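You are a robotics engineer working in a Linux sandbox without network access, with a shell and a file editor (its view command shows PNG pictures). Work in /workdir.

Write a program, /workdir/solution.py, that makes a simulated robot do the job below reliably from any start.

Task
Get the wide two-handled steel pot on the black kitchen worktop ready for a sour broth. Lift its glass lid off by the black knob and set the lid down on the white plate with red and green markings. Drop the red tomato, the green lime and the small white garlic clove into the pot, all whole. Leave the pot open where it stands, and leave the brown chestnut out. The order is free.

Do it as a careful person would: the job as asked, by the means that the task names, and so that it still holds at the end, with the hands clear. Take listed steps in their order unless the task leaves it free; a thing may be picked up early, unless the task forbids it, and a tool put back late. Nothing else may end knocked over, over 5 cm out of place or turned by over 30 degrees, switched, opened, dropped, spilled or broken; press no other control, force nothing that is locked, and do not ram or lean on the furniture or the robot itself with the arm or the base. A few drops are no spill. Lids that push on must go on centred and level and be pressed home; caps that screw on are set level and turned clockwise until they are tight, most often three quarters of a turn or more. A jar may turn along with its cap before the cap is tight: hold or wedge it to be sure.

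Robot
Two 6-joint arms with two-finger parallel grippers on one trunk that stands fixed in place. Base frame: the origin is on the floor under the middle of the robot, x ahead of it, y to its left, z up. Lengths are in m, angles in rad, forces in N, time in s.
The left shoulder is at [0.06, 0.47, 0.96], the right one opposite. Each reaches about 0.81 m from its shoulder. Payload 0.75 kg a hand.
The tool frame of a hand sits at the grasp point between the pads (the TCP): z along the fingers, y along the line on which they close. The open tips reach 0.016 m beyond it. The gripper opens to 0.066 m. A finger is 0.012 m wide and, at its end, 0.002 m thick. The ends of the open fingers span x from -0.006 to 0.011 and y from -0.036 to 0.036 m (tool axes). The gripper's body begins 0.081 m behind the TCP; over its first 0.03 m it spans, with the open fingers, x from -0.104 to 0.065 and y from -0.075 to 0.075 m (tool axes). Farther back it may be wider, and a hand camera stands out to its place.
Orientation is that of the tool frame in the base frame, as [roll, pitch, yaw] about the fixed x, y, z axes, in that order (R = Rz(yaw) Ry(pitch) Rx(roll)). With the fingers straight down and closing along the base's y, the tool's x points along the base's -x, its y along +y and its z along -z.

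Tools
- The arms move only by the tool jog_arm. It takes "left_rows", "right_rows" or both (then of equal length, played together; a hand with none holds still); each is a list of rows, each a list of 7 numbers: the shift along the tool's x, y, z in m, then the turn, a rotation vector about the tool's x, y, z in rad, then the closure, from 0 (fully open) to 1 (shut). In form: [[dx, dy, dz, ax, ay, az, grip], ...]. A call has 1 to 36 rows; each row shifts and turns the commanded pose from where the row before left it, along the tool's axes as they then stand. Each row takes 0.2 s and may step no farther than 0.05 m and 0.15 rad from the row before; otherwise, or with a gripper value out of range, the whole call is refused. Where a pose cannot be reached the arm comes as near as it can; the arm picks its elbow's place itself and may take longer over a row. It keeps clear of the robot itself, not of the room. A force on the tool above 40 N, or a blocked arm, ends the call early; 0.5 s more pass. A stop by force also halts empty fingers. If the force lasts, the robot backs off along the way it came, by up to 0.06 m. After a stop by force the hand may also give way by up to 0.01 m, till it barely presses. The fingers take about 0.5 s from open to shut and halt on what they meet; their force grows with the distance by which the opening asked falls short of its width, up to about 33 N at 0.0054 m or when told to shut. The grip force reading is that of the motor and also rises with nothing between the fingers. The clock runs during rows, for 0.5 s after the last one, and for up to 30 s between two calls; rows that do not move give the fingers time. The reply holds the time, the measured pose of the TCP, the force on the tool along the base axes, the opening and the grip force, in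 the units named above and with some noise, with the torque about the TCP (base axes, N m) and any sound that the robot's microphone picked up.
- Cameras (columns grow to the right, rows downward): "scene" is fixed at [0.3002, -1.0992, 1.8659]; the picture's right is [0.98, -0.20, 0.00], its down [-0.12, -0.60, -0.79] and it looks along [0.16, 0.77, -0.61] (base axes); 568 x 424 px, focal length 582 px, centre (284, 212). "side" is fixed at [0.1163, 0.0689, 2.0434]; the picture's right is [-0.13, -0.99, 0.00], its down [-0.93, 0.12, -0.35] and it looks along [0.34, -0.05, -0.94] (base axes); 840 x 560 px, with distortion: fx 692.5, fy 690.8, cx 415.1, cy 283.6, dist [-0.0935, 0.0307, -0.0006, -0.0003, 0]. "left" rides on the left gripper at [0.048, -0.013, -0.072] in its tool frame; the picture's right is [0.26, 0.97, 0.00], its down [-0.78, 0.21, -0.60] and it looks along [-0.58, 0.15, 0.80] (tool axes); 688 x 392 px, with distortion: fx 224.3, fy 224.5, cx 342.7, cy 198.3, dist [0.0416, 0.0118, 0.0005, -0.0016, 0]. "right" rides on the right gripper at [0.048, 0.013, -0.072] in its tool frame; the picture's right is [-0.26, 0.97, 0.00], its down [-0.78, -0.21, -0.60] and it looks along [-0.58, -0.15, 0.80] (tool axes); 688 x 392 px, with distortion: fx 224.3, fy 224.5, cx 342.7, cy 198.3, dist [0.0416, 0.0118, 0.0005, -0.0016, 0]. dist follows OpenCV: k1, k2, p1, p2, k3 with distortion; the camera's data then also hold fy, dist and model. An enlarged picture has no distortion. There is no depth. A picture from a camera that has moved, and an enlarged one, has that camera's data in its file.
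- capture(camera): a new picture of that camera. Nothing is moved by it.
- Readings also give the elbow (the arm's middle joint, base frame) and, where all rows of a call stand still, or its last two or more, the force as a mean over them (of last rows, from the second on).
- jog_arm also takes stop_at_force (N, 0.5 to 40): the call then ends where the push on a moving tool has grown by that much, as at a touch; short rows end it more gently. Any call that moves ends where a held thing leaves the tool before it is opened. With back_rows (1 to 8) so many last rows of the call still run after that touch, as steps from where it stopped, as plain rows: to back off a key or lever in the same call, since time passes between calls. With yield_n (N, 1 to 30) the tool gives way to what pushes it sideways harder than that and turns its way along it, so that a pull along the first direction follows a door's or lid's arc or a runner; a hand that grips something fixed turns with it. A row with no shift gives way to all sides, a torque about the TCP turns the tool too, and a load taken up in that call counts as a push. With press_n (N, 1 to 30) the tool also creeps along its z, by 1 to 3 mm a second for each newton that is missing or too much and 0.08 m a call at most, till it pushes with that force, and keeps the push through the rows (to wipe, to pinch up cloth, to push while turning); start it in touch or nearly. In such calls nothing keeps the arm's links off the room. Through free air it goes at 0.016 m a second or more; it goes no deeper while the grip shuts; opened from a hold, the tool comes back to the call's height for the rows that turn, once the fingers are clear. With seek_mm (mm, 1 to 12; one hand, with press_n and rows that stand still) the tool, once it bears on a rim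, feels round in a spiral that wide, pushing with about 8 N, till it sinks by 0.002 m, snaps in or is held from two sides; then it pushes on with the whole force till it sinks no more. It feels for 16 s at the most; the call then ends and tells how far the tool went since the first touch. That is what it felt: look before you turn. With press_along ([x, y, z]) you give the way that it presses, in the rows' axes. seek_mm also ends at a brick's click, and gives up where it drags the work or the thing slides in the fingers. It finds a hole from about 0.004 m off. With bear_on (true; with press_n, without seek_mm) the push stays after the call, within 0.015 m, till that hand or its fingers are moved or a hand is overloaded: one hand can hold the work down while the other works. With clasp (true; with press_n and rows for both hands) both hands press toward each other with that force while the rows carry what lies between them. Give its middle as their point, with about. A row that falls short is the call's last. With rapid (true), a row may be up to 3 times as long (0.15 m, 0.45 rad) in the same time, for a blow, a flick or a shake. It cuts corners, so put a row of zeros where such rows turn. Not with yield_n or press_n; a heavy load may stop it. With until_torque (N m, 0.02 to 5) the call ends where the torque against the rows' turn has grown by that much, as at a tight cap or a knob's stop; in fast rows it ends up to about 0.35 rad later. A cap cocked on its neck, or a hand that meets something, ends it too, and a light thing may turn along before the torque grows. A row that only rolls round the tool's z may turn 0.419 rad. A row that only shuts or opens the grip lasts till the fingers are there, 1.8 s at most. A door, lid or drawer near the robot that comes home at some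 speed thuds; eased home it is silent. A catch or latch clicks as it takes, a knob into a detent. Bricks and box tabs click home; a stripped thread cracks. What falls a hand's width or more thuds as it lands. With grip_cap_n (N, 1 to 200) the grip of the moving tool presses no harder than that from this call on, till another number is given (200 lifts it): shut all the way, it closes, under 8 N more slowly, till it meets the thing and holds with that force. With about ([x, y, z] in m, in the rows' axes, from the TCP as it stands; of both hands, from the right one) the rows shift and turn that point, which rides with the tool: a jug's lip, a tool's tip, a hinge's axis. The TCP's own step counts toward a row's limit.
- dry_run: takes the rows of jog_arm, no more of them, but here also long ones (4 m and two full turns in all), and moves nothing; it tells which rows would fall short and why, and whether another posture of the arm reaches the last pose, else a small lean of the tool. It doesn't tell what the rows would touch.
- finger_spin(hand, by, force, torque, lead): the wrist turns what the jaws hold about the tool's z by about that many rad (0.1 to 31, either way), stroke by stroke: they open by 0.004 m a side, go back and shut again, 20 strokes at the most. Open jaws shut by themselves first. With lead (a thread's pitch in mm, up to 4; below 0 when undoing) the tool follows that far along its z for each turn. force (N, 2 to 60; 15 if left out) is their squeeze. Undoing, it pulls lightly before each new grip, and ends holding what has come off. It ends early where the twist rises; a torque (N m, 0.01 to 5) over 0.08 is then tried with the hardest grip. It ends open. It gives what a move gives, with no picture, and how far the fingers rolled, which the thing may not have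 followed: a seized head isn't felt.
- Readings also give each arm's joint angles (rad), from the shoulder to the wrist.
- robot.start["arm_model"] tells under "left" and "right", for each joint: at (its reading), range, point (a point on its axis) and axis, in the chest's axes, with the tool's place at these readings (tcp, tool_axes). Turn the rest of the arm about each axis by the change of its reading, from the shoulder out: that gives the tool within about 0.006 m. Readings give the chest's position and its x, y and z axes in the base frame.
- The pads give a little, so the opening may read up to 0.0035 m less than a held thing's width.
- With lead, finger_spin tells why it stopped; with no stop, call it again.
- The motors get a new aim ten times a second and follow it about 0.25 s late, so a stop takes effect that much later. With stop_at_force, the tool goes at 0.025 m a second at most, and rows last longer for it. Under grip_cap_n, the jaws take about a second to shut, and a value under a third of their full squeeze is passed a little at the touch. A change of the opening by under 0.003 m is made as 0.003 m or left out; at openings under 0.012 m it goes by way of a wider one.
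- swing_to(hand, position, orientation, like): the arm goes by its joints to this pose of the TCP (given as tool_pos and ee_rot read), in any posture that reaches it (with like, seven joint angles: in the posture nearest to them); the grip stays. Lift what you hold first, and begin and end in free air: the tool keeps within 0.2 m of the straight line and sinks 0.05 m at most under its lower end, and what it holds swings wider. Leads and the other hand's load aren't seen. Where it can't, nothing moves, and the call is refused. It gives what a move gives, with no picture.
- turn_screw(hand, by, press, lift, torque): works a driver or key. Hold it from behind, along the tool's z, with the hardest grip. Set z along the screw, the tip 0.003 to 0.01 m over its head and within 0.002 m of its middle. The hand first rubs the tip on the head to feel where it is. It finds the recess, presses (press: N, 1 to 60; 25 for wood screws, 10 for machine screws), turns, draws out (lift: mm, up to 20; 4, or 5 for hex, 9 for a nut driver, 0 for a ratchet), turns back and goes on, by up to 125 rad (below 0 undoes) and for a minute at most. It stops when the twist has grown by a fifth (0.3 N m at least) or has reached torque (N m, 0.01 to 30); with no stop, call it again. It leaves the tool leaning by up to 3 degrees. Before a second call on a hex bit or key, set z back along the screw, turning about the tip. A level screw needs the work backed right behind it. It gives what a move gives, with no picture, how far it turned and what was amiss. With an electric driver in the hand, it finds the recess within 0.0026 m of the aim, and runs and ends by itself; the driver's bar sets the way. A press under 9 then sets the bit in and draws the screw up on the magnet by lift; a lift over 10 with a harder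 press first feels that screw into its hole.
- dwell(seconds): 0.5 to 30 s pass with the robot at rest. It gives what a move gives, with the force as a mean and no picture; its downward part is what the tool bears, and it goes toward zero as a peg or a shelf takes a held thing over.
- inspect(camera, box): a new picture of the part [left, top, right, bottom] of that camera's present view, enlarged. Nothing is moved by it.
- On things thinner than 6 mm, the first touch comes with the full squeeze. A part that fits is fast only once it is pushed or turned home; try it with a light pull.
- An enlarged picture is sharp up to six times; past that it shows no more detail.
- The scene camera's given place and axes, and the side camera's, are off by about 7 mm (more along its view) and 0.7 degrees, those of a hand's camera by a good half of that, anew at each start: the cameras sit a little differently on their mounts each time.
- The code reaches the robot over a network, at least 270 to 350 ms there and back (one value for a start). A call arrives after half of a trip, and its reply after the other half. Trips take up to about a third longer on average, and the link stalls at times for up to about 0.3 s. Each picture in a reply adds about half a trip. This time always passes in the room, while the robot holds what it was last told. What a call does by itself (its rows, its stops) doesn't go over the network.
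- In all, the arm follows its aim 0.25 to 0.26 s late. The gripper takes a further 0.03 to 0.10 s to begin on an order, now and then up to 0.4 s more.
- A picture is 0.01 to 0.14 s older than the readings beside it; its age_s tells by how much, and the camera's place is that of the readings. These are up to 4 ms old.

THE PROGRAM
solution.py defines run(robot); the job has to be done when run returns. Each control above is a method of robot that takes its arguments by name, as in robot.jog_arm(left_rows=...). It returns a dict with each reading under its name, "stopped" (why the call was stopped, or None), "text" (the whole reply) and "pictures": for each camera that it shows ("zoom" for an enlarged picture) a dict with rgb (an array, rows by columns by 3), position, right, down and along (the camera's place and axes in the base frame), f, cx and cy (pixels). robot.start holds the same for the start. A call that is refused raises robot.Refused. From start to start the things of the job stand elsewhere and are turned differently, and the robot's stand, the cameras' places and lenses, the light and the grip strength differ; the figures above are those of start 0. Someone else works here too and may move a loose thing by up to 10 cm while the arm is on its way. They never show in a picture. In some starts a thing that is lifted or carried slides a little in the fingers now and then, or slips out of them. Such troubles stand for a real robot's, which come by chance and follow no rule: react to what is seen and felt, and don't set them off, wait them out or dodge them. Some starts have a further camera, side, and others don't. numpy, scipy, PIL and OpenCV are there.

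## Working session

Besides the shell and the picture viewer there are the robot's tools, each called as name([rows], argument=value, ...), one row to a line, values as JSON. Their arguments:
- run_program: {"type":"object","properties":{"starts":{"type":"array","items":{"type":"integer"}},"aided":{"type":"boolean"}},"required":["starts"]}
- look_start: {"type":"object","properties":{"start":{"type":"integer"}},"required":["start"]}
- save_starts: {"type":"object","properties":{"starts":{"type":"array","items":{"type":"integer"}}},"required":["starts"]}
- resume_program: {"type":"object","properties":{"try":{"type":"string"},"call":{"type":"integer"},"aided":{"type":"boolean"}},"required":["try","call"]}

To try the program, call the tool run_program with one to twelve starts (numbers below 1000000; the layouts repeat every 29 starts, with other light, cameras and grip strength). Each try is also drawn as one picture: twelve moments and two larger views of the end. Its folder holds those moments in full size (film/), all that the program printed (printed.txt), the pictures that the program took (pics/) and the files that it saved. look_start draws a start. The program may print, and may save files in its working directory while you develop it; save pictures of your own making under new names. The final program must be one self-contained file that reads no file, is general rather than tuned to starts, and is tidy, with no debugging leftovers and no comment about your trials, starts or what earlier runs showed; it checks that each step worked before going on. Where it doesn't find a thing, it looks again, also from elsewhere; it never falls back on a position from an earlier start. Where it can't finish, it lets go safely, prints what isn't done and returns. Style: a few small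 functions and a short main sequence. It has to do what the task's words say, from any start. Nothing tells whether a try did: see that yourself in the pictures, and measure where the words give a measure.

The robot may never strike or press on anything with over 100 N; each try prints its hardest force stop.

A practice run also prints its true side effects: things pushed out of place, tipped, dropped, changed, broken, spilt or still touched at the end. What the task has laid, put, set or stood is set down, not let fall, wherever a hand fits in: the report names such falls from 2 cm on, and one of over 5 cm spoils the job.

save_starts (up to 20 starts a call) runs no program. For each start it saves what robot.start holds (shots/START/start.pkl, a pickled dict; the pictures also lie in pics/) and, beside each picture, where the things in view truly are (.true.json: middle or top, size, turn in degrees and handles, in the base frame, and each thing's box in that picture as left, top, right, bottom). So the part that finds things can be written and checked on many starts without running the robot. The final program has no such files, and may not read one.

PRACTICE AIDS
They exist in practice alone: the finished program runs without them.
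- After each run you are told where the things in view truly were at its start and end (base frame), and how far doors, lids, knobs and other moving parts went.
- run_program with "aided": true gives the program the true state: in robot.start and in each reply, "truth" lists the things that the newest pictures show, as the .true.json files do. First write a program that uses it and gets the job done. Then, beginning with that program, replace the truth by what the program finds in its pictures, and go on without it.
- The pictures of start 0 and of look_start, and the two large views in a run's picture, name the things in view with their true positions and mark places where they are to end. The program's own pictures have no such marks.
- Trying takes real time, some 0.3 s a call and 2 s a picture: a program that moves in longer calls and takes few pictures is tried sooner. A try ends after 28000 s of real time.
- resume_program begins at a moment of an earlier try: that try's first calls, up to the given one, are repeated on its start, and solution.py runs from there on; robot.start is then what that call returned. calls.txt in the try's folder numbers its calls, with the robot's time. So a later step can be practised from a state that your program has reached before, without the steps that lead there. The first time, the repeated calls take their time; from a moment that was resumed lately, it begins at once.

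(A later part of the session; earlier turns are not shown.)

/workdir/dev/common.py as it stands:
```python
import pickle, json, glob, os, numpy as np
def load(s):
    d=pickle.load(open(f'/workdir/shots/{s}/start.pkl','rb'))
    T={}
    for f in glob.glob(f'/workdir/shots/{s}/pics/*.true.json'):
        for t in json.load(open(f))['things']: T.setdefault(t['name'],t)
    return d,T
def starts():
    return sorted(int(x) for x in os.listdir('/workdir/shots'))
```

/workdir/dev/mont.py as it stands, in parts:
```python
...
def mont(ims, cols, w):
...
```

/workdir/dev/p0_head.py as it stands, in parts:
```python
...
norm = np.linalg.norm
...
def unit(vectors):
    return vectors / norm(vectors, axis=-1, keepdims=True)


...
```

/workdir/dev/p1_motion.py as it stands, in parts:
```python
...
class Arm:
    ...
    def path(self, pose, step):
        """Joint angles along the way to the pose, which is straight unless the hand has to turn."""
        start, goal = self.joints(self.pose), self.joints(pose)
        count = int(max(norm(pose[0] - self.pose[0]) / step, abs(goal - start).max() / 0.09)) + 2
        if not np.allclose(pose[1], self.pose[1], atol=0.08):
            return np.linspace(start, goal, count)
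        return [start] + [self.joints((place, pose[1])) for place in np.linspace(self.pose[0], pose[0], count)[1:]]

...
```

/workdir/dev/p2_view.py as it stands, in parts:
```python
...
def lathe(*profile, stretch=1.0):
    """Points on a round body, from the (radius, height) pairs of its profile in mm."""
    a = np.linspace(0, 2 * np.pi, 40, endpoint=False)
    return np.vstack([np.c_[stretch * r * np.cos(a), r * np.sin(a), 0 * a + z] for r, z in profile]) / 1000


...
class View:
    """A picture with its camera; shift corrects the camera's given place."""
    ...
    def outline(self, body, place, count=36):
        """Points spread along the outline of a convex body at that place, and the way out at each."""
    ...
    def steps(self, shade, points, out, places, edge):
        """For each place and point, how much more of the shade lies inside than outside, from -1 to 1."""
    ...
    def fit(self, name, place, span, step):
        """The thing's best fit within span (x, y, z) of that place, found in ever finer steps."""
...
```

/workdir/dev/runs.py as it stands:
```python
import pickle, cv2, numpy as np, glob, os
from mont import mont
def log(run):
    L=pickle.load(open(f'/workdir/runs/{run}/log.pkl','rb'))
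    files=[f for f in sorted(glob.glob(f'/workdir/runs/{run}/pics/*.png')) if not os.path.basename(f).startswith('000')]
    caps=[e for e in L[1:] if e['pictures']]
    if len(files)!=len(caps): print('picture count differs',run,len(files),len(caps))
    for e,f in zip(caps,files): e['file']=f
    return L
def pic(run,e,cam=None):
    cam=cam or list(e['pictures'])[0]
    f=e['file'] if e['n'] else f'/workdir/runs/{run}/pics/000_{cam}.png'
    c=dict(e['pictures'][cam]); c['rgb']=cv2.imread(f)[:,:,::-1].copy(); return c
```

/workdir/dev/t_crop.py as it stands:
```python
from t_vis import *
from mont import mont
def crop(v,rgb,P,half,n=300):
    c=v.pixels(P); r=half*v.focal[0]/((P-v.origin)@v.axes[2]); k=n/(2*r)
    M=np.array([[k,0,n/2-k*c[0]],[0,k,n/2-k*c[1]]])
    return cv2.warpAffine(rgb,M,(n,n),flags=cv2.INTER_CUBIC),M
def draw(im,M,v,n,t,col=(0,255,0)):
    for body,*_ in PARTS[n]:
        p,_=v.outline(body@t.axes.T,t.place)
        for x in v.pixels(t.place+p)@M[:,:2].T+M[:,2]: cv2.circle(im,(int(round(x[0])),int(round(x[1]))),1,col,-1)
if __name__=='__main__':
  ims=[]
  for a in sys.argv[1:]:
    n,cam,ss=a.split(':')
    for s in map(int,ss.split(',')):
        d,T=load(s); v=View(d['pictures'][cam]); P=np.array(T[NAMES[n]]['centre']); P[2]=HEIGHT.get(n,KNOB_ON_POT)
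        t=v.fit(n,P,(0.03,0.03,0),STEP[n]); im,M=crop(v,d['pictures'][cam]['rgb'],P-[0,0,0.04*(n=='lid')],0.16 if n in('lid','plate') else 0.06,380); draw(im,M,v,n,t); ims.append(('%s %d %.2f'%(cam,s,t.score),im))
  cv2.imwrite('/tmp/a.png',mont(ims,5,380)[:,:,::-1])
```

run_program(starts=[18,25,28,12,9,14,35,22], aided=true)

```text
start 18: the program ran to its end; ended at 72 s after 42 calls; force stops 0; side effects: none; picture: runs/009_start18/film.png
truly, at the start (base frame, m): steel pot lid middle [0.602, 0.041, 1.028], turned 96.0 degrees; breakfast plate middle [0.619, -0.28, 0.931], turned -154.0 degrees; tomato middle [0.525, 0.217, 0.944], turned 145.0 degrees; steel pot middle [0.602, 0.041, 0.962], turned -174.0 degrees; lime middle [0.62, 0.271, 0.943], turned 157.0 degrees; garlic clove middle [0.608, 0.372, 0.931], turned -28.0 degrees; dishwasher start button middle [0.509, 0.177, 0.806], slid to -0.0 (shut 0.0, open 0.002)
truly, at the end (base frame, m): steel pot lid middle [0.602, 0.041, 1.028], turned 96.0 degrees; breakfast plate middle [0.619, -0.28, 0.931], turned -154.0 degrees; tomato middle [0.525, 0.217, 0.944], turned 145.0 degrees; steel pot middle [0.602, 0.041, 0.962], turned -174.0 degrees; lime middle [0.62, 0.271, 0.943], turned 157.0 degrees; garlic clove middle [0.608, 0.372, 0.931], turned -28.0 degrees; dishwasher program dial middle [0.5, 0.459, 0.812], turned to 0.0 degrees (shut 0.0, open 240.0)
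truly, parts that move: dishwasher start button slides from 0 (shut) to 2 (open) mm: -0 at the start, -0 to -0 on the way, -0 at the end; dishwasher program dial turns from 0 (shut) to 240 (open) degrees: 0 at the start, 0 to 0 on the way, 0 at the end; kitchen top drawer slides from 0 (shut) to 410 (open) mm: 0 at the start, 0 to 0 on the way, 0 at the end; dishwasher power button slides from 0 (shut) to 2 (open) mm: -0 at the start, -0 to -0 on the way, -0 at the end
Not done: the lid is not on the plate.
Not done: the tomato is not in the pot.
Not done: the lime is not in the pot.
Not done: the garlic is not in the pot.
calls 42 pictures 26 time 71.5 side

start 25: the program ran to its end; ended at 72 s after 42 calls; force stops 0; side effects: none; picture: runs/009_start25/film.png
truly, at the start (base frame, m): steel pot lid middle [0.594, 0.045, 1.028], turned -172.0 degrees; breakfast plate middle [0.59, -0.245, 0.931], turned -90.0 degrees; tomato middle [0.622, 0.237, 0.944], turned -83.0 degrees; steel pot middle [0.594, 0.045, 0.962], turned -82.0 degrees; lime middle [0.644, 0.323, 0.943], turned 161.0 degrees; garlic clove middle [0.631, 0.391, 0.931], turned 67.0 degrees; dishwasher start button middle [0.509, 0.277, 0.806], slid to -0.0 (shut 0.0, open 0.002)
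truly, at the end (base frame, m): steel pot lid middle [0.594, 0.045, 1.028], turned -172.0 degrees; breakfast plate middle [0.59, -0.245, 0.931], turned -90.0 degrees; tomato middle [0.622, 0.237, 0.944], turned -83.0 degrees; steel pot middle [0.594, 0.045, 0.962], turned -82.0 degrees; lime middle [0.644, 0.323, 0.943], turned 161.0 degrees; garlic clove middle [0.631, 0.391, 0.931], turned 67.0 degrees; dishwasher program dial middle [0.5, 0.559, 0.812], turned to 0.0 degrees (shut 0.0, open 240.0)
truly, parts that move: dishwasher start button slides from 0 (shut) to 2 (open) mm: -0 at the start, -0 to -0 on the way, -0 at the end; dishwasher program dial turns from 0 (shut) to 240 (open) degrees: 0 at the start, 0 to 0 on the way, 0 at the end; kitchen top drawer slides from 0 (shut) to 410 (open) mm: 0 at the start, 0 to 0 on the way, 0 at the end; dishwasher power button slides from 0 (shut) to 2 (open) mm: -0 at the start, -0 to -0 on the way, -0 at the end
Not done: the lid is not on the plate.
Not done: the tomato is not in the pot.
Not done: the lime is not in the pot.
Not done: the garlic is not in the pot.
calls 42 pictures 26 time 72.2 side

start 28: the program ran to its end; ended at 70 s after 42 calls; force stops 0; side effects: none; picture: runs/009_start28/film.png
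truly, at the start (base frame, m): steel pot lid middle [0.647, -0.043, 1.028], turned -90.0 degrees; breakfast plate middle [0.571, -0.278, 0.931], turned 89.0 degrees; tomato middle [0.569, 0.13, 0.944], turned 165.0 degrees; steel pot middle [0.647, -0.043, 0.962], turned 0.0 degrees; lime middle [0.531, 0.233, 0.943], turned 93.0 degrees; garlic clove middle [0.596, 0.388, 0.931], turned -88.0 degrees
truly, at the end (base frame, m): steel pot lid middle [0.647, -0.043, 1.028], turned -90.0 degrees; breakfast plate middle [0.571, -0.278, 0.931], turned 89.0 degrees; tomato middle [0.569, 0.13, 0.944], turned 165.0 degrees; steel pot middle [0.647, -0.043, 0.962], turned 0.0 degrees; lime middle [0.531, 0.233, 0.943], turned 93.0 degrees; garlic clove middle [0.596, 0.388, 0.931], turned -88.0 degrees; dishwasher program dial middle [0.5, 0.409, 0.812], turned to 0.0 degrees (shut 0.0, open 240.0); gas hob front left knob middle [0.605, 0.775, 0.94], turned to 0.0 degrees (shut 0.0, open 160.0)
truly, parts that move: dishwasher program dial turns from 0 (shut) to 240 (open) degrees: 0 at the start, 0 to 0 on the way, 0 at the end; gas hob front left knob turns from 0 (shut) to 160 (open) degrees: 0 at the start, 0 to 0 on the way, 0 at the end; kitchen top drawer slides from 0 (shut) to 410 (open) mm: 0 at the start, 0 to 0 on the way, 0 at the end; kettle switch turns from 0 (shut) to 14 (open) degrees: 0 at the start, 0 to 0 on the way, 0 at the end; dishwasher power button slides from 0 (shut) to 2 (open) mm: -0 at the start, -0 to -0 on the way, -0 at the end; dishwasher start button slides from 0 (shut) to 2 (open) mm: -0 at the start, -0 to -0 on the way, -0 at the end
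Not done: the lid is not on the plate.
Not done: the tomato is not in the pot.
Not done: the lime is not in the pot.
Not done: the garlic is not in the pot.
calls 42 pictures 26 time 70.0 side

start 12: the program ran to its end; ended at 66 s after 41 calls; force stops 0; side effects: none; picture: runs/009_start12/film.png
truly, at the start (base frame, m): steel pot lid middle [0.585, -0.16, 1.028], turned -90.0 degrees; breakfast plate middle [0.59, -0.37, 0.931], turned -90.0 degrees; tomato middle [0.557, 0.091, 0.944], turned 127.0 degrees; steel pot middle [0.585, -0.16, 0.962], turned 0.0 degrees; lime middle [0.611, 0.211, 0.943], turned -101.0 degrees; garlic clove middle [0.63, 0.312, 0.931], turned 95.0 degrees; dishwasher program dial middle [0.5, 0.459, 0.812], turned to 0.0 degrees (shut 0.0, open 240.0); dishwasher power button middle [0.509, 0.522, 0.806], slid to -0.0 (shut 0.0, open 0.002)
truly, at the end (base frame, m): steel pot lid middle [0.585, -0.16, 1.028], turned -90.0 degrees; breakfast plate middle [0.59, -0.37, 0.931], turned -90.0 degrees; tomato middle [0.557, 0.091, 0.944], turned 127.0 degrees; steel pot middle [0.585, -0.16, 0.962], turned 0.0 degrees; lime middle [0.611, 0.211, 0.943], turned -101.0 degrees; garlic clove middle [0.63, 0.312, 0.931], turned 95.0 degrees; dishwasher program dial middle [0.5, 0.459, 0.812], turned to 0.0 degrees (shut 0.0, open 240.0)
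truly, parts that move: dishwasher program dial turns from 0 (shut) to 240 (open) degrees: 0 at the start, 0 to 0 on the way, 0 at the end; dishwasher power button slides from 0 (shut) to 2 (open) mm: -0 at the start, -0 to -0 on the way, -0 at the end; kitchen top drawer slides from 0 (shut) to 410 (open) mm: 0 at the start, 0 to 0 on the way, 0 at the end; dishwasher start button slides from 0 (shut) to 2 (open) mm: -0 at the start, -0 to -0 on the way, -0 at the end
Not done: the lid is not on the plate.
Not done: the tomato is not in the pot.
Not done: the lime is not in the pot.
Not done: the garlic is not in the pot.
calls 41 pictures 26 time 66.1 side

start 9: the program ran to its end; ended at 70 s after 41 calls; force stops 0; side effects: none; picture: runs/009_start9/film.png
truly, at the start (base frame, m): steel pot lid middle [0.607, -0.09, 1.028], turned -87.0 degrees; breakfast plate middle [0.59, -0.31, 0.931], turned -90.0 degrees; tomato middle [0.627, 0.155, 0.944], turned 162.0 degrees; steel pot middle [0.607, -0.09, 0.962], turned 3.0 degrees; lime middle [0.626, 0.317, 0.943], turned 100.0 degrees; garlic clove middle [0.502, 0.323, 0.931], turned -10.0 degrees
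truly, at the end (base frame, m): steel pot lid middle [0.607, -0.09, 1.028], turned -87.0 degrees; breakfast plate middle [0.59, -0.31, 0.931], turned -90.0 degrees; tomato middle [0.627, 0.155, 0.944], turned 162.0 degrees; steel pot middle [0.607, -0.09, 0.962], turned 3.0 degrees; lime middle [0.626, 0.317, 0.943], turned 100.0 degrees; garlic clove middle [0.502, 0.323, 0.931], turned -10.0 degrees
truly, parts that move: kitchen top drawer slides from 0 (shut) to 410 (open) mm: 0 at the start, 0 to 0 on the way, 0 at the end; dishwasher start button slides from 0 (shut) to 2 (open) mm: -0 at the start, -0 to -0 on the way, -0 at the end; dishwasher program dial turns from 0 (shut) to 240 (open) degrees: 0 at the start, 0 to 0 on the way, 0 at the end; dishwasher power button slides from 0 (shut) to 2 (open) mm: -0 at the start, -0 to -0 on the way, -0 at the end
Not done: the lid is not on the plate.
Not done: the tomato is not in the pot.
Not done: the lime is not in the pot.
Not done: the garlic is not in the pot.
calls 41 pictures 26 time 70.2 side

start 14: the program ran to its end; ended at 64 s after 41 calls; force stops 0; side effects: none; picture: runs/009_start14/film.png
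truly, at the start (base frame, m): steel pot lid middle [0.637, -0.166, 1.028], turned 88.0 degrees; breakfast plate middle [0.576, -0.408, 0.931], turned -80.0 degrees; tomato middle [0.538, -0.005, 0.944], turned -7.0 degrees; steel pot middle [0.637, -0.166, 0.962], turned 178.0 degrees; lime middle [0.588, 0.077, 0.943], turned -21.0 degrees; garlic clove middle [0.582, 0.407, 0.931], turned -138.0 degrees
truly, at the end (base frame, m): steel pot lid middle [0.637, -0.166, 1.028], turned 88.0 degrees; breakfast plate middle [0.576, -0.408, 0.931], turned -80.0 degrees; tomato middle [0.538, -0.005, 0.944], turned -7.0 degrees; steel pot middle [0.637, -0.166, 0.962], turned 178.0 degrees; lime middle [0.588, 0.077, 0.943], turned -21.0 degrees; garlic clove middle [0.582, 0.407, 0.931], turned -138.0 degrees; gas hob front left knob middle [0.605, 0.625, 0.94], turned to 0.0 degrees (shut 0.0, open 160.0); gas hob back left knob middle [0.725, 0.625, 0.94], turned to 0.0 degrees (shut 0.0, open 160.0)
truly, parts that move: gas hob front left knob turns from 0 (shut) to 160 (open) degrees: 0 at the start, 0 to 0 on the way, 0 at the end; dishwasher power button slides from 0 (shut) to 2 (open) mm: -0 at the start, -0 to -0 on the way, -0 at the end; dishwasher program dial turns from 0 (shut) to 240 (open) degrees: 0 at the start, 0 to 0 on the way, 0 at the end; oven temperature dial turns from 0 (shut) to 260 (open) degrees: 0 at the start, 0 to 0 on the way, 0 at the end; kitchen top drawer slides from 0 (shut) to 410 (open) mm: 0 at the start, 0 to 0 on the way, 0 at the end; kettle switch turns from 0 (shut) to 14 (open) degrees: 0 at the start, 0 to 0 on the way, 0 at the end; gas hob back left knob turns from 0 (shut) to 160 (open) degrees: 0 at the start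, 0 to 0 on the way, 0 at the end; dishwasher start button slides from 0 (shut) to 2 (open) mm: -0 at the start, -0 to -0 on the way, -0 at the end
Not done: the lid is not on the plate.
Not done: the tomato is not in the pot.
Not done: the lime is not in the pot.
Not done: the garlic is not in the pot.
calls 41 pictures 26 time 63.8 side

start 35: the program ran to its end; ended at 67 s after 41 calls; force stops 0; side effects: none; picture: runs/009_start35/film.png
truly, at the start (base frame, m): steel pot lid middle [0.585, -0.148, 1.028], turned -90.0 degrees; breakfast plate middle [0.59, -0.358, 0.931], turned -90.0 degrees; tomato middle [0.581, 0.057, 0.944], turned -101.0 degrees; steel pot middle [0.585, -0.148, 0.962], turned 0.0 degrees; lime middle [0.535, 0.209, 0.943], turned 147.0 degrees; garlic clove middle [0.498, 0.347, 0.931], turned -134.0 degrees; dishwasher program dial middle [0.5, 0.459, 0.812], turned to 0.0 degrees (shut 0.0, open 240.0); dishwasher power button middle [0.509, 0.522, 0.806], slid to -0.0 (shut 0.0, open 0.002)
truly, at the end (base frame, m): steel pot lid middle [0.585, -0.148, 1.028], turned -90.0 degrees; breakfast plate middle [0.59, -0.358, 0.931], turned -90.0 degrees; tomato middle [0.581, 0.057, 0.944], turned -101.0 degrees; steel pot middle [0.585, -0.148, 0.962], turned 0.0 degrees; lime middle [0.535, 0.209, 0.943], turned 147.0 degrees; garlic clove middle [0.498, 0.347, 0.931], turned -134.0 degrees
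truly, parts that move: dishwasher program dial turns from 0 (shut) to 240 (open) degrees: 0 at the start, 0 to 0 on the way, 0 at the end; dishwasher power button slides from 0 (shut) to 2 (open) mm: -0 at the start, -0 to -0 on the way, -0 at the end; kitchen top drawer slides from 0 (shut) to 410 (open) mm: 0 at the start, 0 to 0 on the way, 0 at the end; dishwasher start button slides from 0 (shut) to 2 (open) mm: -0 at the start, -0 to -0 on the way, -0 at the end
Not done: the lid is not on the plate.
Not done: the tomato is not in the pot.
Not done: the lime is not in the pot.
Not done: the garlic is not in the pot.
calls 41 pictures 26 time 66.8 side

start 22: the program ran to its end; ended at 65 s after 41 calls; force stops 0; side effects: none; picture: runs/009_start22/film.png
truly, at the start (base frame, m): steel pot lid middle [0.585, -0.214, 1.028], turned -90.0 degrees; breakfast plate middle [0.605, -0.479, 0.931], turned -57.0 degrees; tomato middle [0.641, -0.039, 0.944], turned -97.0 degrees; steel pot middle [0.585, -0.214, 0.962], turned 0.0 degrees; lime middle [0.551, 0.033, 0.943], turned 141.0 degrees; garlic clove middle [0.62, 0.32, 0.931], turned -61.0 degrees; gas hob front left knob middle [0.605, 0.625, 0.94], turned to 0.0 degrees (shut 0.0, open 160.0)
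truly, at the end (base frame, m): steel pot lid middle [0.585, -0.214, 1.028], turned -90.0 degrees; breakfast plate middle [0.605, -0.479, 0.931], turned -57.0 degrees; tomato middle [0.641, -0.039, 0.944], turned -97.0 degrees; steel pot middle [0.585, -0.214, 0.962], turned 0.0 degrees; lime middle [0.551, 0.033, 0.943], turned 141.0 degrees; garlic clove middle [0.62, 0.32, 0.931], turned -61.0 degrees; gas hob front left knob middle [0.605, 0.625, 0.94], turned to 0.0 degrees (shut 0.0, open 160.0); dishwasher power button middle [0.509, 0.321, 0.806], slid to -0.0 (shut 0.0, open 0.002); dishwasher program dial middle [0.5, 0.259, 0.812], turned to 0.0 degrees (shut 0.0, open 240.0); oven temperature dial middle [0.507, 0.68, 0.808], turned to 0.0 degrees (shut 0.0, open 260.0); gas hob back left knob middle [0.725, 0.625, 0.94], turned to 0.0 degrees (shut 0.0, open 160.0)
truly, parts that move: gas hob front left knob turns from 0 (shut) to 160 (open) degrees: 0 at the start, 0 to 0 on the way, 0 at the end; dishwasher power button slides from 0 (shut) to 2 (open) mm: -0 at the start, -0 to -0 on the way, -0 at the end; dishwasher program dial turns from 0 (shut) to 240 (open) degrees: 0 at the start, 0 to 0 on the way, 0 at the end; oven temperature dial turns from 0 (shut) to 260 (open) degrees: 0 at the start, 0 to 0 on the way, 0 at the end; dishwasher start button slides from 0 (shut) to 2 (open) mm: -0 at the start, -0 to -0 on the way, -0 at the end; kitchen top drawer slides from 0 (shut) to 410 (open) mm: 0 at the start, 0 to 0 on the way, 0 at the end; gas hob back left knob turns from 0 (shut) to 160 (open) degrees: 0 at the start, 0 to 0 on the way, 0 at the end
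Not done: the lid is not on the plate.
Not done: the tomato is not in the pot.
Not done: the lime is not in the pot.
Not done: the garlic is not in the pot.
calls 41 pictures 26 time 64.8 side
```

```bash
cd /workdir/dev; cat t_vis.py | head -30; cat > t_lidm.py <<'E'
from t_crop import *
import runs,glob,os
R=[os.path.basename(r) for r in sorted(glob.glob('/workdir/runs/00[89]_*'))]
def lidpics(labels):
    for r in R:
        for e in runs.log(r):
            if e['pictures'] and e['tag'] and e['tag'][1] in labels:
                yield r,e,runs.pic(r,e)
if __name__=='__main__':
    ims=[]
    for lab in sys.argv[1:]:
      for r,e,p in lidpics([lab]):
        _,_,P,sh,pose=e['tag']; v=View(p,pose[1]@sh)
        im,M=crop(v,p['rgb'],P-[0,0,0.03],0.12,440); ims.append((r[4:]+' '+lab,im[60:380]))
    cv2.imwrite('/tmp/a.png',mont(ims,3,520)[:,:,::-1])
E
python t_lidm.py 'axis 0.11'
```

```text
from common import *
import time,sys
exec(open('p0_head.py').read()+open('p2_view.py').read())
NAMES = dict(tomato='tomato', lime='lime', garlic='garlic clove', plate='breakfast plate', lid='steel pot lid')
STEP=dict(tomato=.008,lime=.008,garlic=.004,plate=.008,lid=.005,chestnut=.005)
def cands(v,n):
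    z=HEIGHT.get(n,KNOB_ON_POT)
    return [v.fit(n,np.array([0.645,y,z]),(0.155,0.075,0),STEP[n]) for y in np.arange(-0.6,0.61,0.15)]
if __name__=='__main__':
  for n in sys.argv[1].split(','):
    for cam in ('scene','side'):
        R=[];t0=time.time()
        for s in starts():
            d,T=load(s); v=View(d['pictures'][cam]); P=np.array(T[NAMES[n]]['centre'])
            C=cands(v,n); near=[c for c in C if norm((c.place-P)[:2])<0.04]; far=[c for c in C if norm((c.place-P)[:2])>0.07]
            b=max(near,key=lambda c:c.score) if near else Thing(P); f=max(far,key=lambda c:c.score)
            R.append((s,b.score,f.score,*(1000*(b.place-P)[:2]),*f.place[:2],(np.degrees(np.arctan2(b.axes[1,0],b.axes[0,0]))-T[NAMES[n]]['yaw']+90)%180-90))
        R=np.array(R)
        print(n,cam,'true',np.percentile(R[:,1],[0,5,20,50,100]).round(2),'false',np.percentile(R[:,2],[50,80,95,100]).round(2),'err mean',R[:,3:5].mean(0).round(1),'sd',R[:,3:5].std(0).round(1),'max',abs(R[:,3:5]).max().round(),'%.2fs'%((time.time()-t0)/len(R)), 'yaw',np.percentile(abs(R[:,7]),[50,90]).round())
        print('   low true',[(int(r[0]),round(float(r[1]),2)) for r in R[np.argsort(R[:,1])[:6]]])
        print('   high false',[(int(r[0]),round(float(r[2]),2),r[5:7].round(2).tolist()) for r in R[np.argsort(-R[:,2])[:5]]])
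```

View /tmp/a.png

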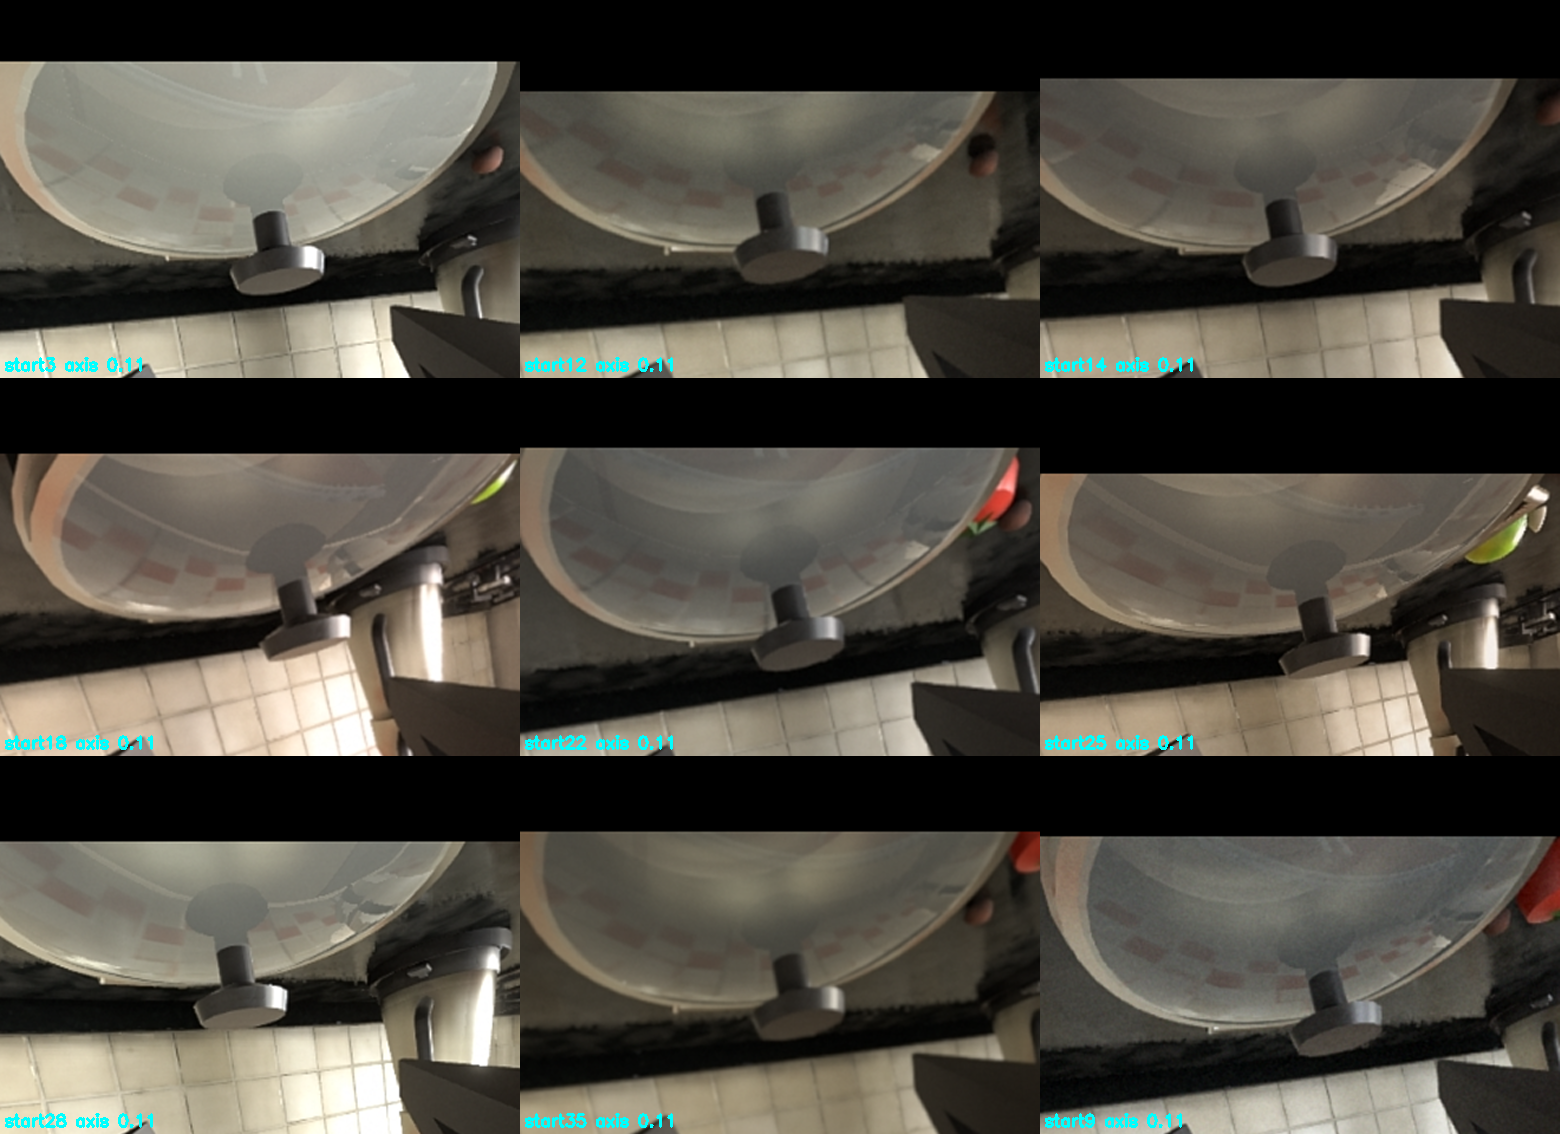

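```bash
cd /workdir/dev; export OMP_NUM_THREADS=1; python t_lidm.py 'axis 0.17'; cp /tmp/a.png /tmp/b.png; sed -i 's/P-\[0,0,0.03\],0.12,440/P-[0,0,0.03*H],0.12*H,440/; s/^    ims=\[\]/    ims=[]; H=float(os.environ.get("H",1))/' t_lidm.py; H=0.45 python t_lidm.py 'axis 0.03' 'level 0.035'
```

```text
(no output)
```

View /tmp/b.png

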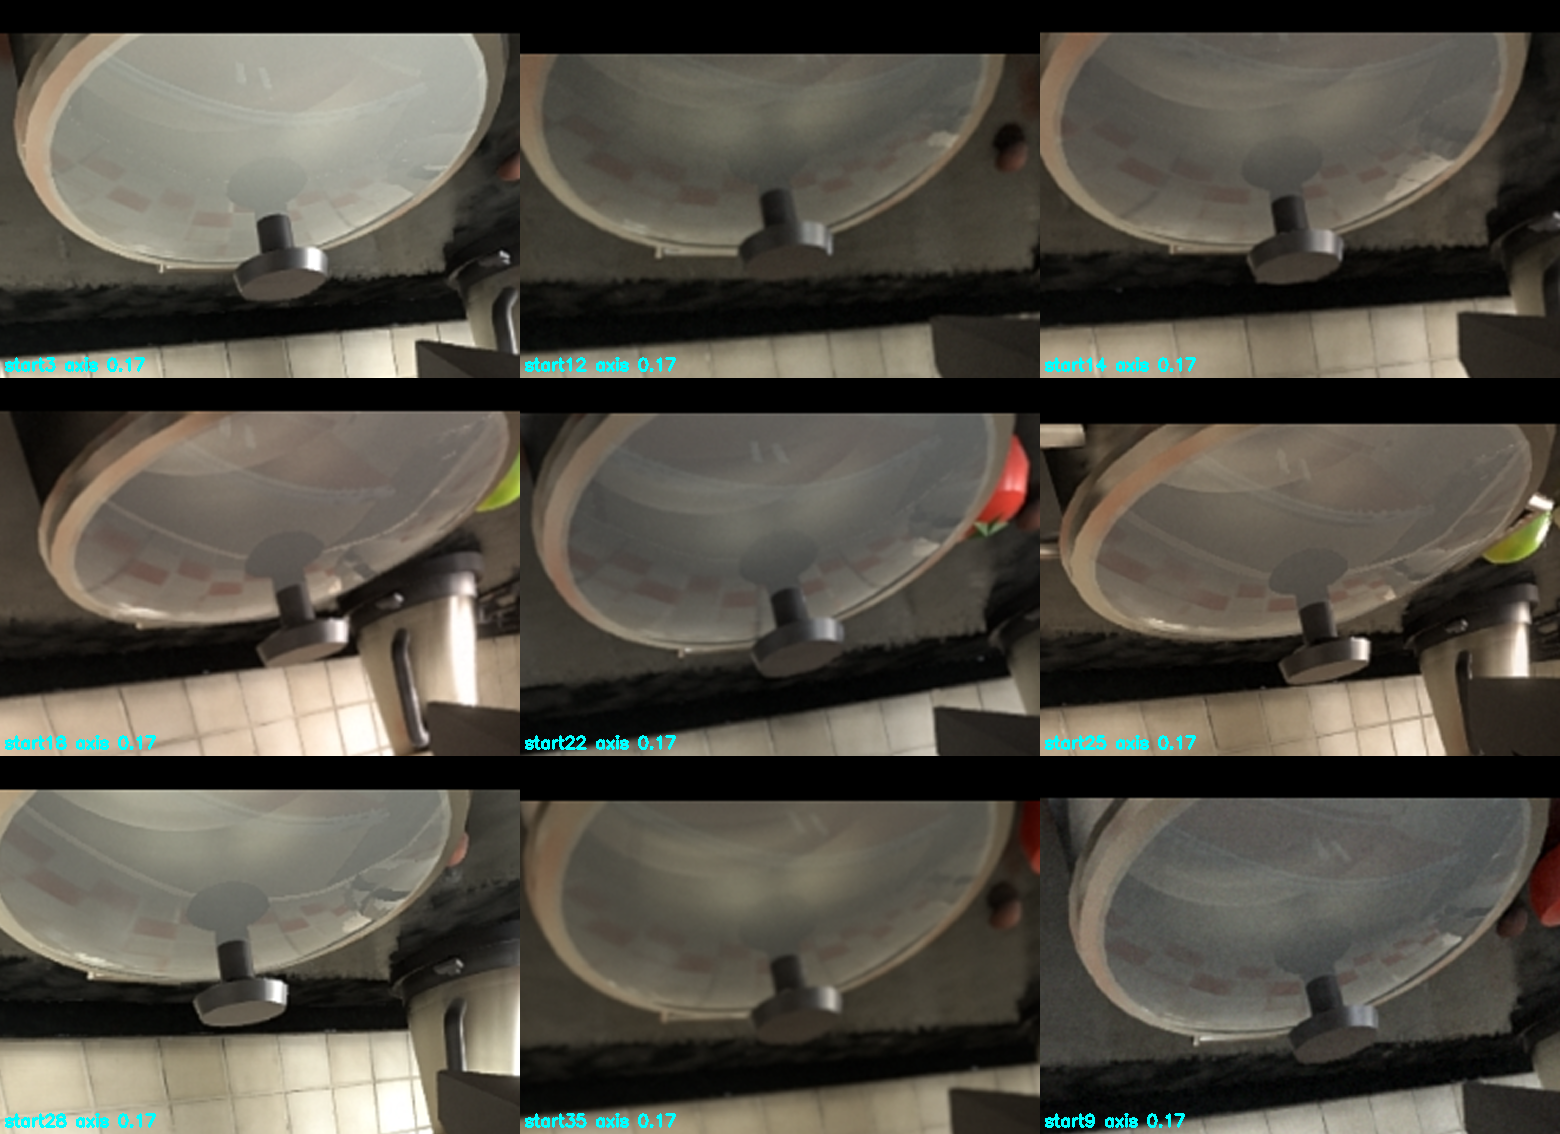

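View /tmp/a.png

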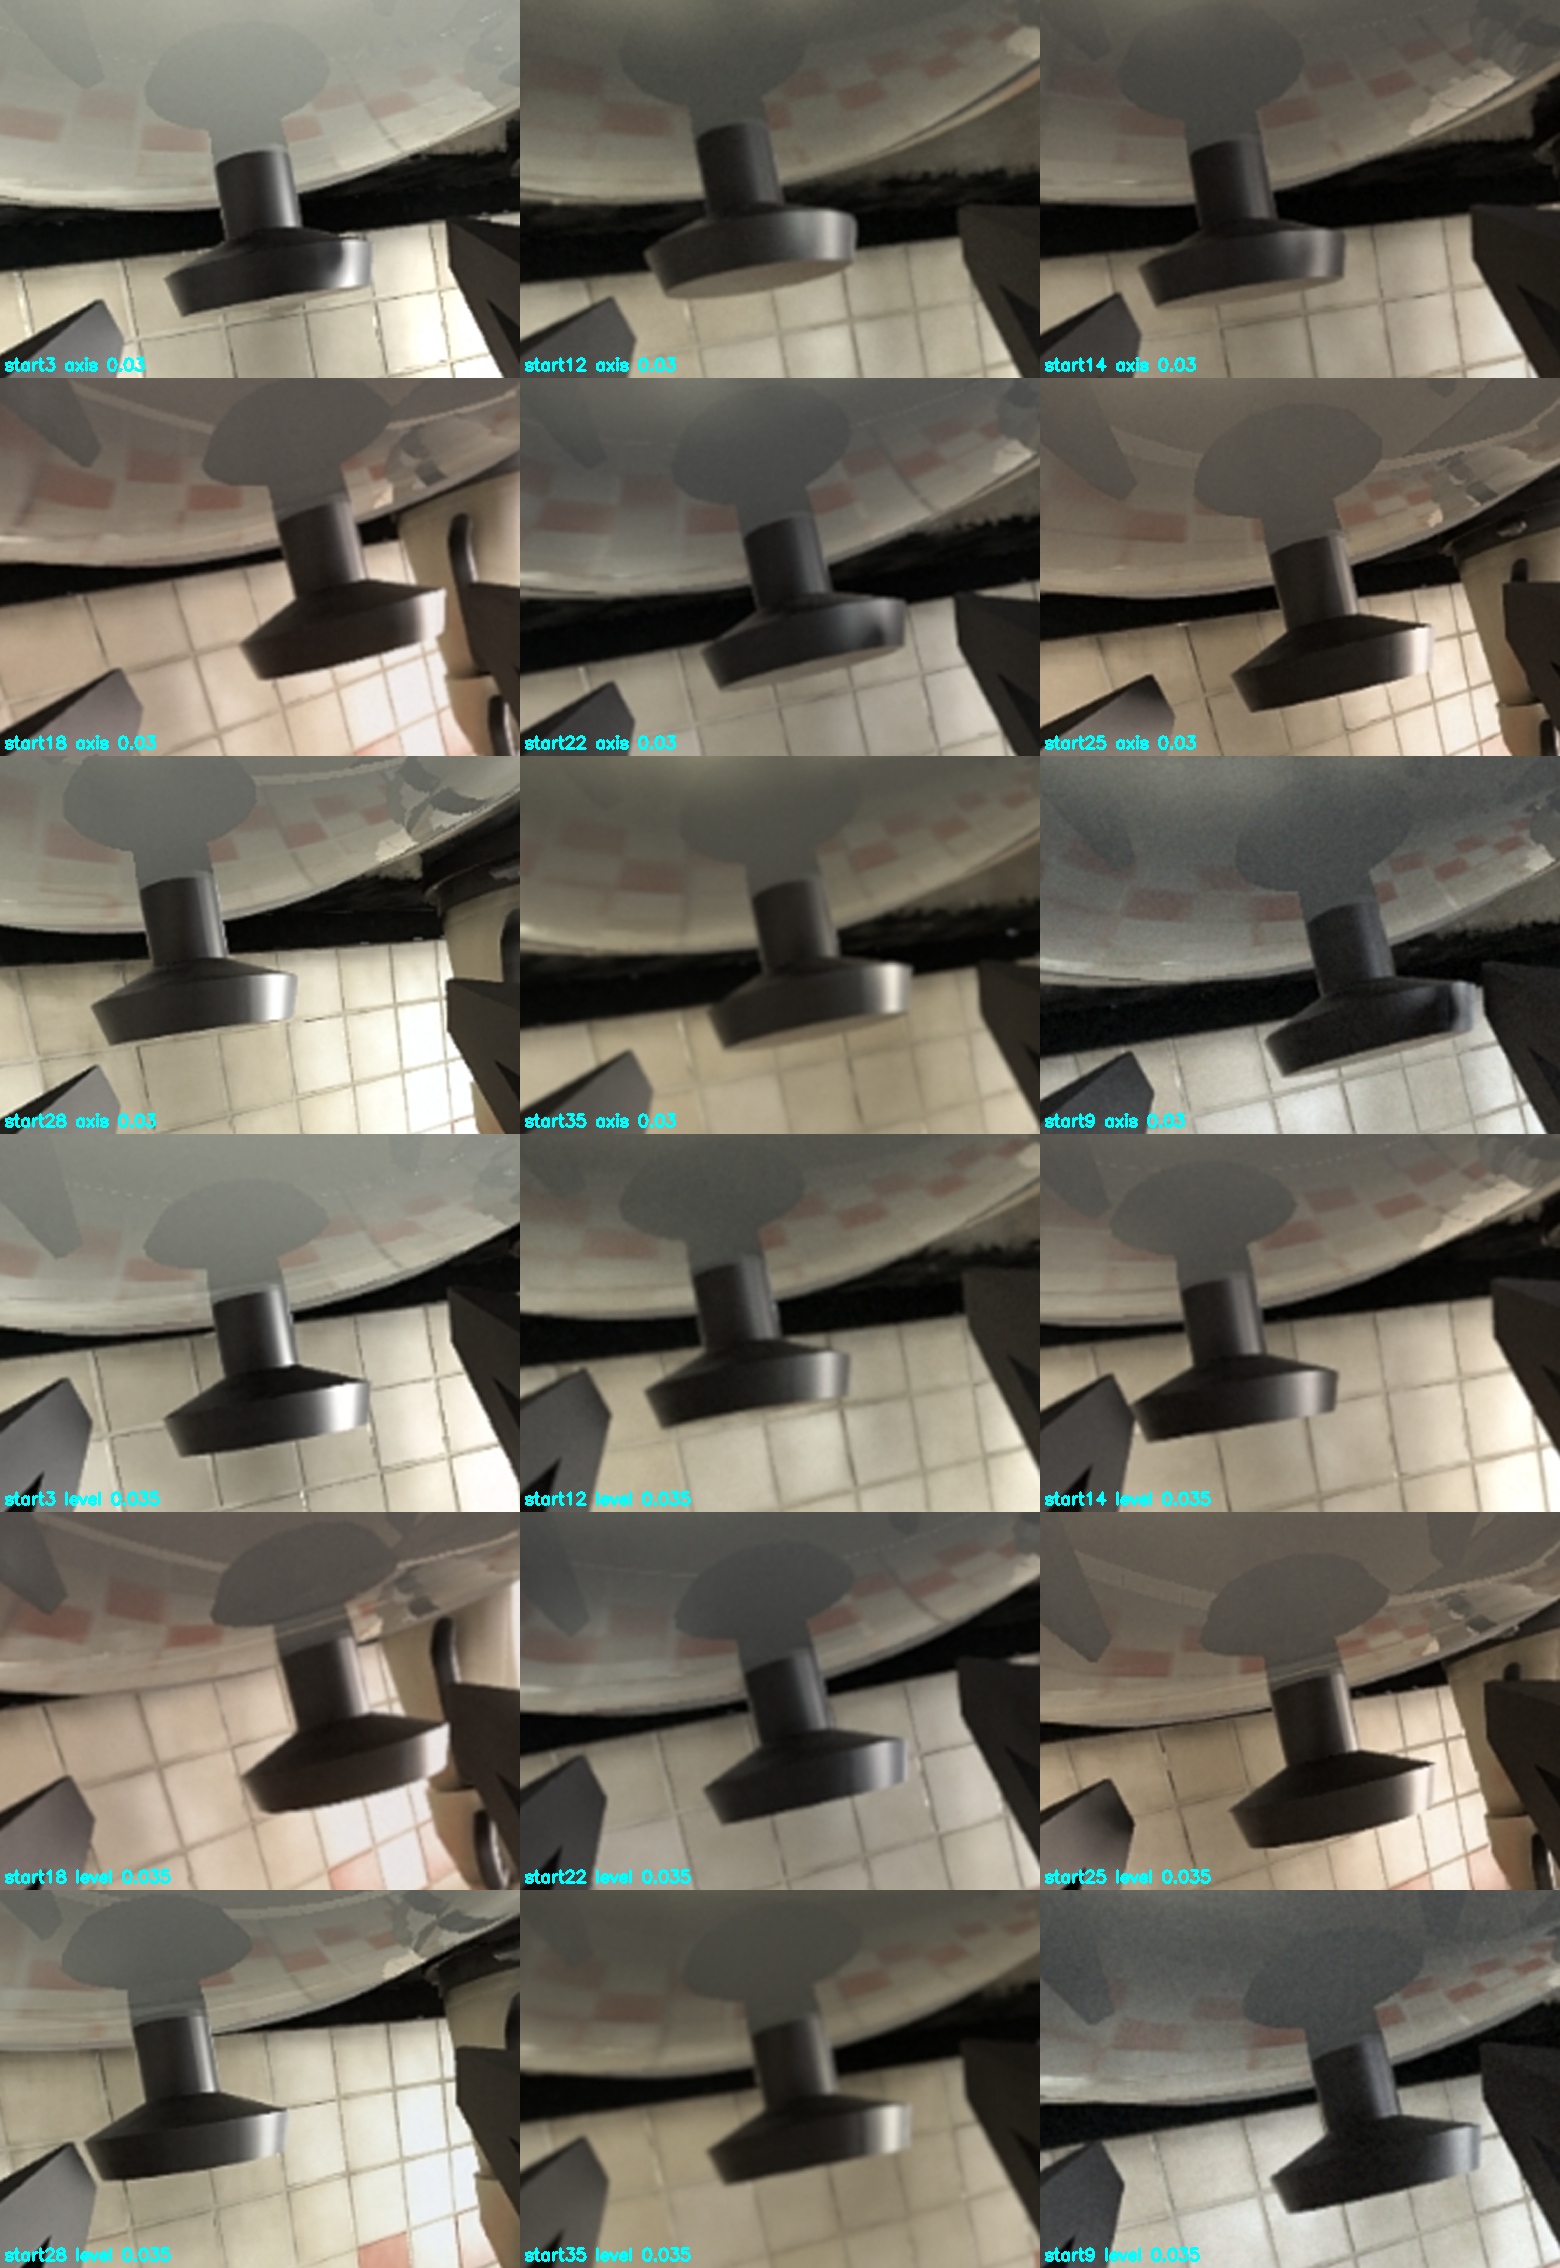

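```bash
cd /workdir/dev; export OMP_NUM_THREADS=1 OPENBLAS_NUM_THREADS=1; cat > t_k.py <<'E'
from t_lidm import *
from scipy.optimize import minimize
def either(s,axis): return abs(s).mean(axis)
def model(q,pool=mostly):
    rs,r1,r2,z0,z1,z2,zf=q
    return [(lathe((rs,z0),(r1,z1),(r2,z2)),'dark',0,pool),(lathe((rs,zf),(rs,z0)),'dark',0,pool)]
def score(v,parts,P,ax,n=72):
    return np.mean([pool(v.steps(sh,*v.outline(b@ax.T,P,n),P[None],e),1)[0] for b,sh,e,pool in parts])
D=[]
for r,e,p in lidpics(['level 0.035']):
    _,_,P,sh,pose=e['tag']; v=View(p,pose[1]@sh); D.append((r,v,P,p['rgb'],pose))
q0=np.array([7,22,20,-9,-4,5,-26.])
ims=[]
for r,v,P,rgb,pose in D:
    t=v.fit('knob',P,(0.016,0.016,0.016),0.004)
    u=unit(P-v.origin); d=t.place-P
    print(r,'%.2f'%t.score,'range err %.1f'%(1000*(norm(t.place-v.origin)-norm(P-v.origin))),(1000*d).round(1),'lean',np.degrees(Rotation.from_matrix(t.axes).as_rotvec()).round(1))
    im,M=crop(v,rgb,t.place-[0,0,0.01],0.033,520); draw(im,M,v,'knob',t); ims.append((r,im[60:460]))
cv2.imwrite('/tmp/a.png',mont(ims,3,520)[:,:,::-1])
E
python t_k.py
```

```text
008_start3 0.43 range err 16.7 [17.   2.   4.5] lean [0.  4.3 0. ]
009_start12 0.30 range err 18.4 [20.5 -3.  -4. ] lean [0. 0. 0.]
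009_start14 0.34 range err 16.8 [ 21.5 -12.5  -2. ] lean [ 1.4 -2.9  0. ]
009_start18 0.41 range err 14.4 [ 2.  19.5  4. ] lean [-2.9  0.   0. ]
009_start22 0.34 range err 19.5 [18.   7.5  2. ] lean [-2.9  4.3  0.1]
009_start25 0.45 range err 10.0 [7.  6.5 8. ] lean [-1.4  2.9  0. ]
009_start28 0.41 range err 15.5 [ 22.5 -10.   -5.5] lean [0.  5.7 0. ]
009_start35 0.37 range err 20.6 [17.5 11.  -1.5] lean [-2.9  4.3  0.1]
009_start9 0.36 range err 18.4 [10.5 18.   6.5] lean [-4.3  2.9  0.1]
```

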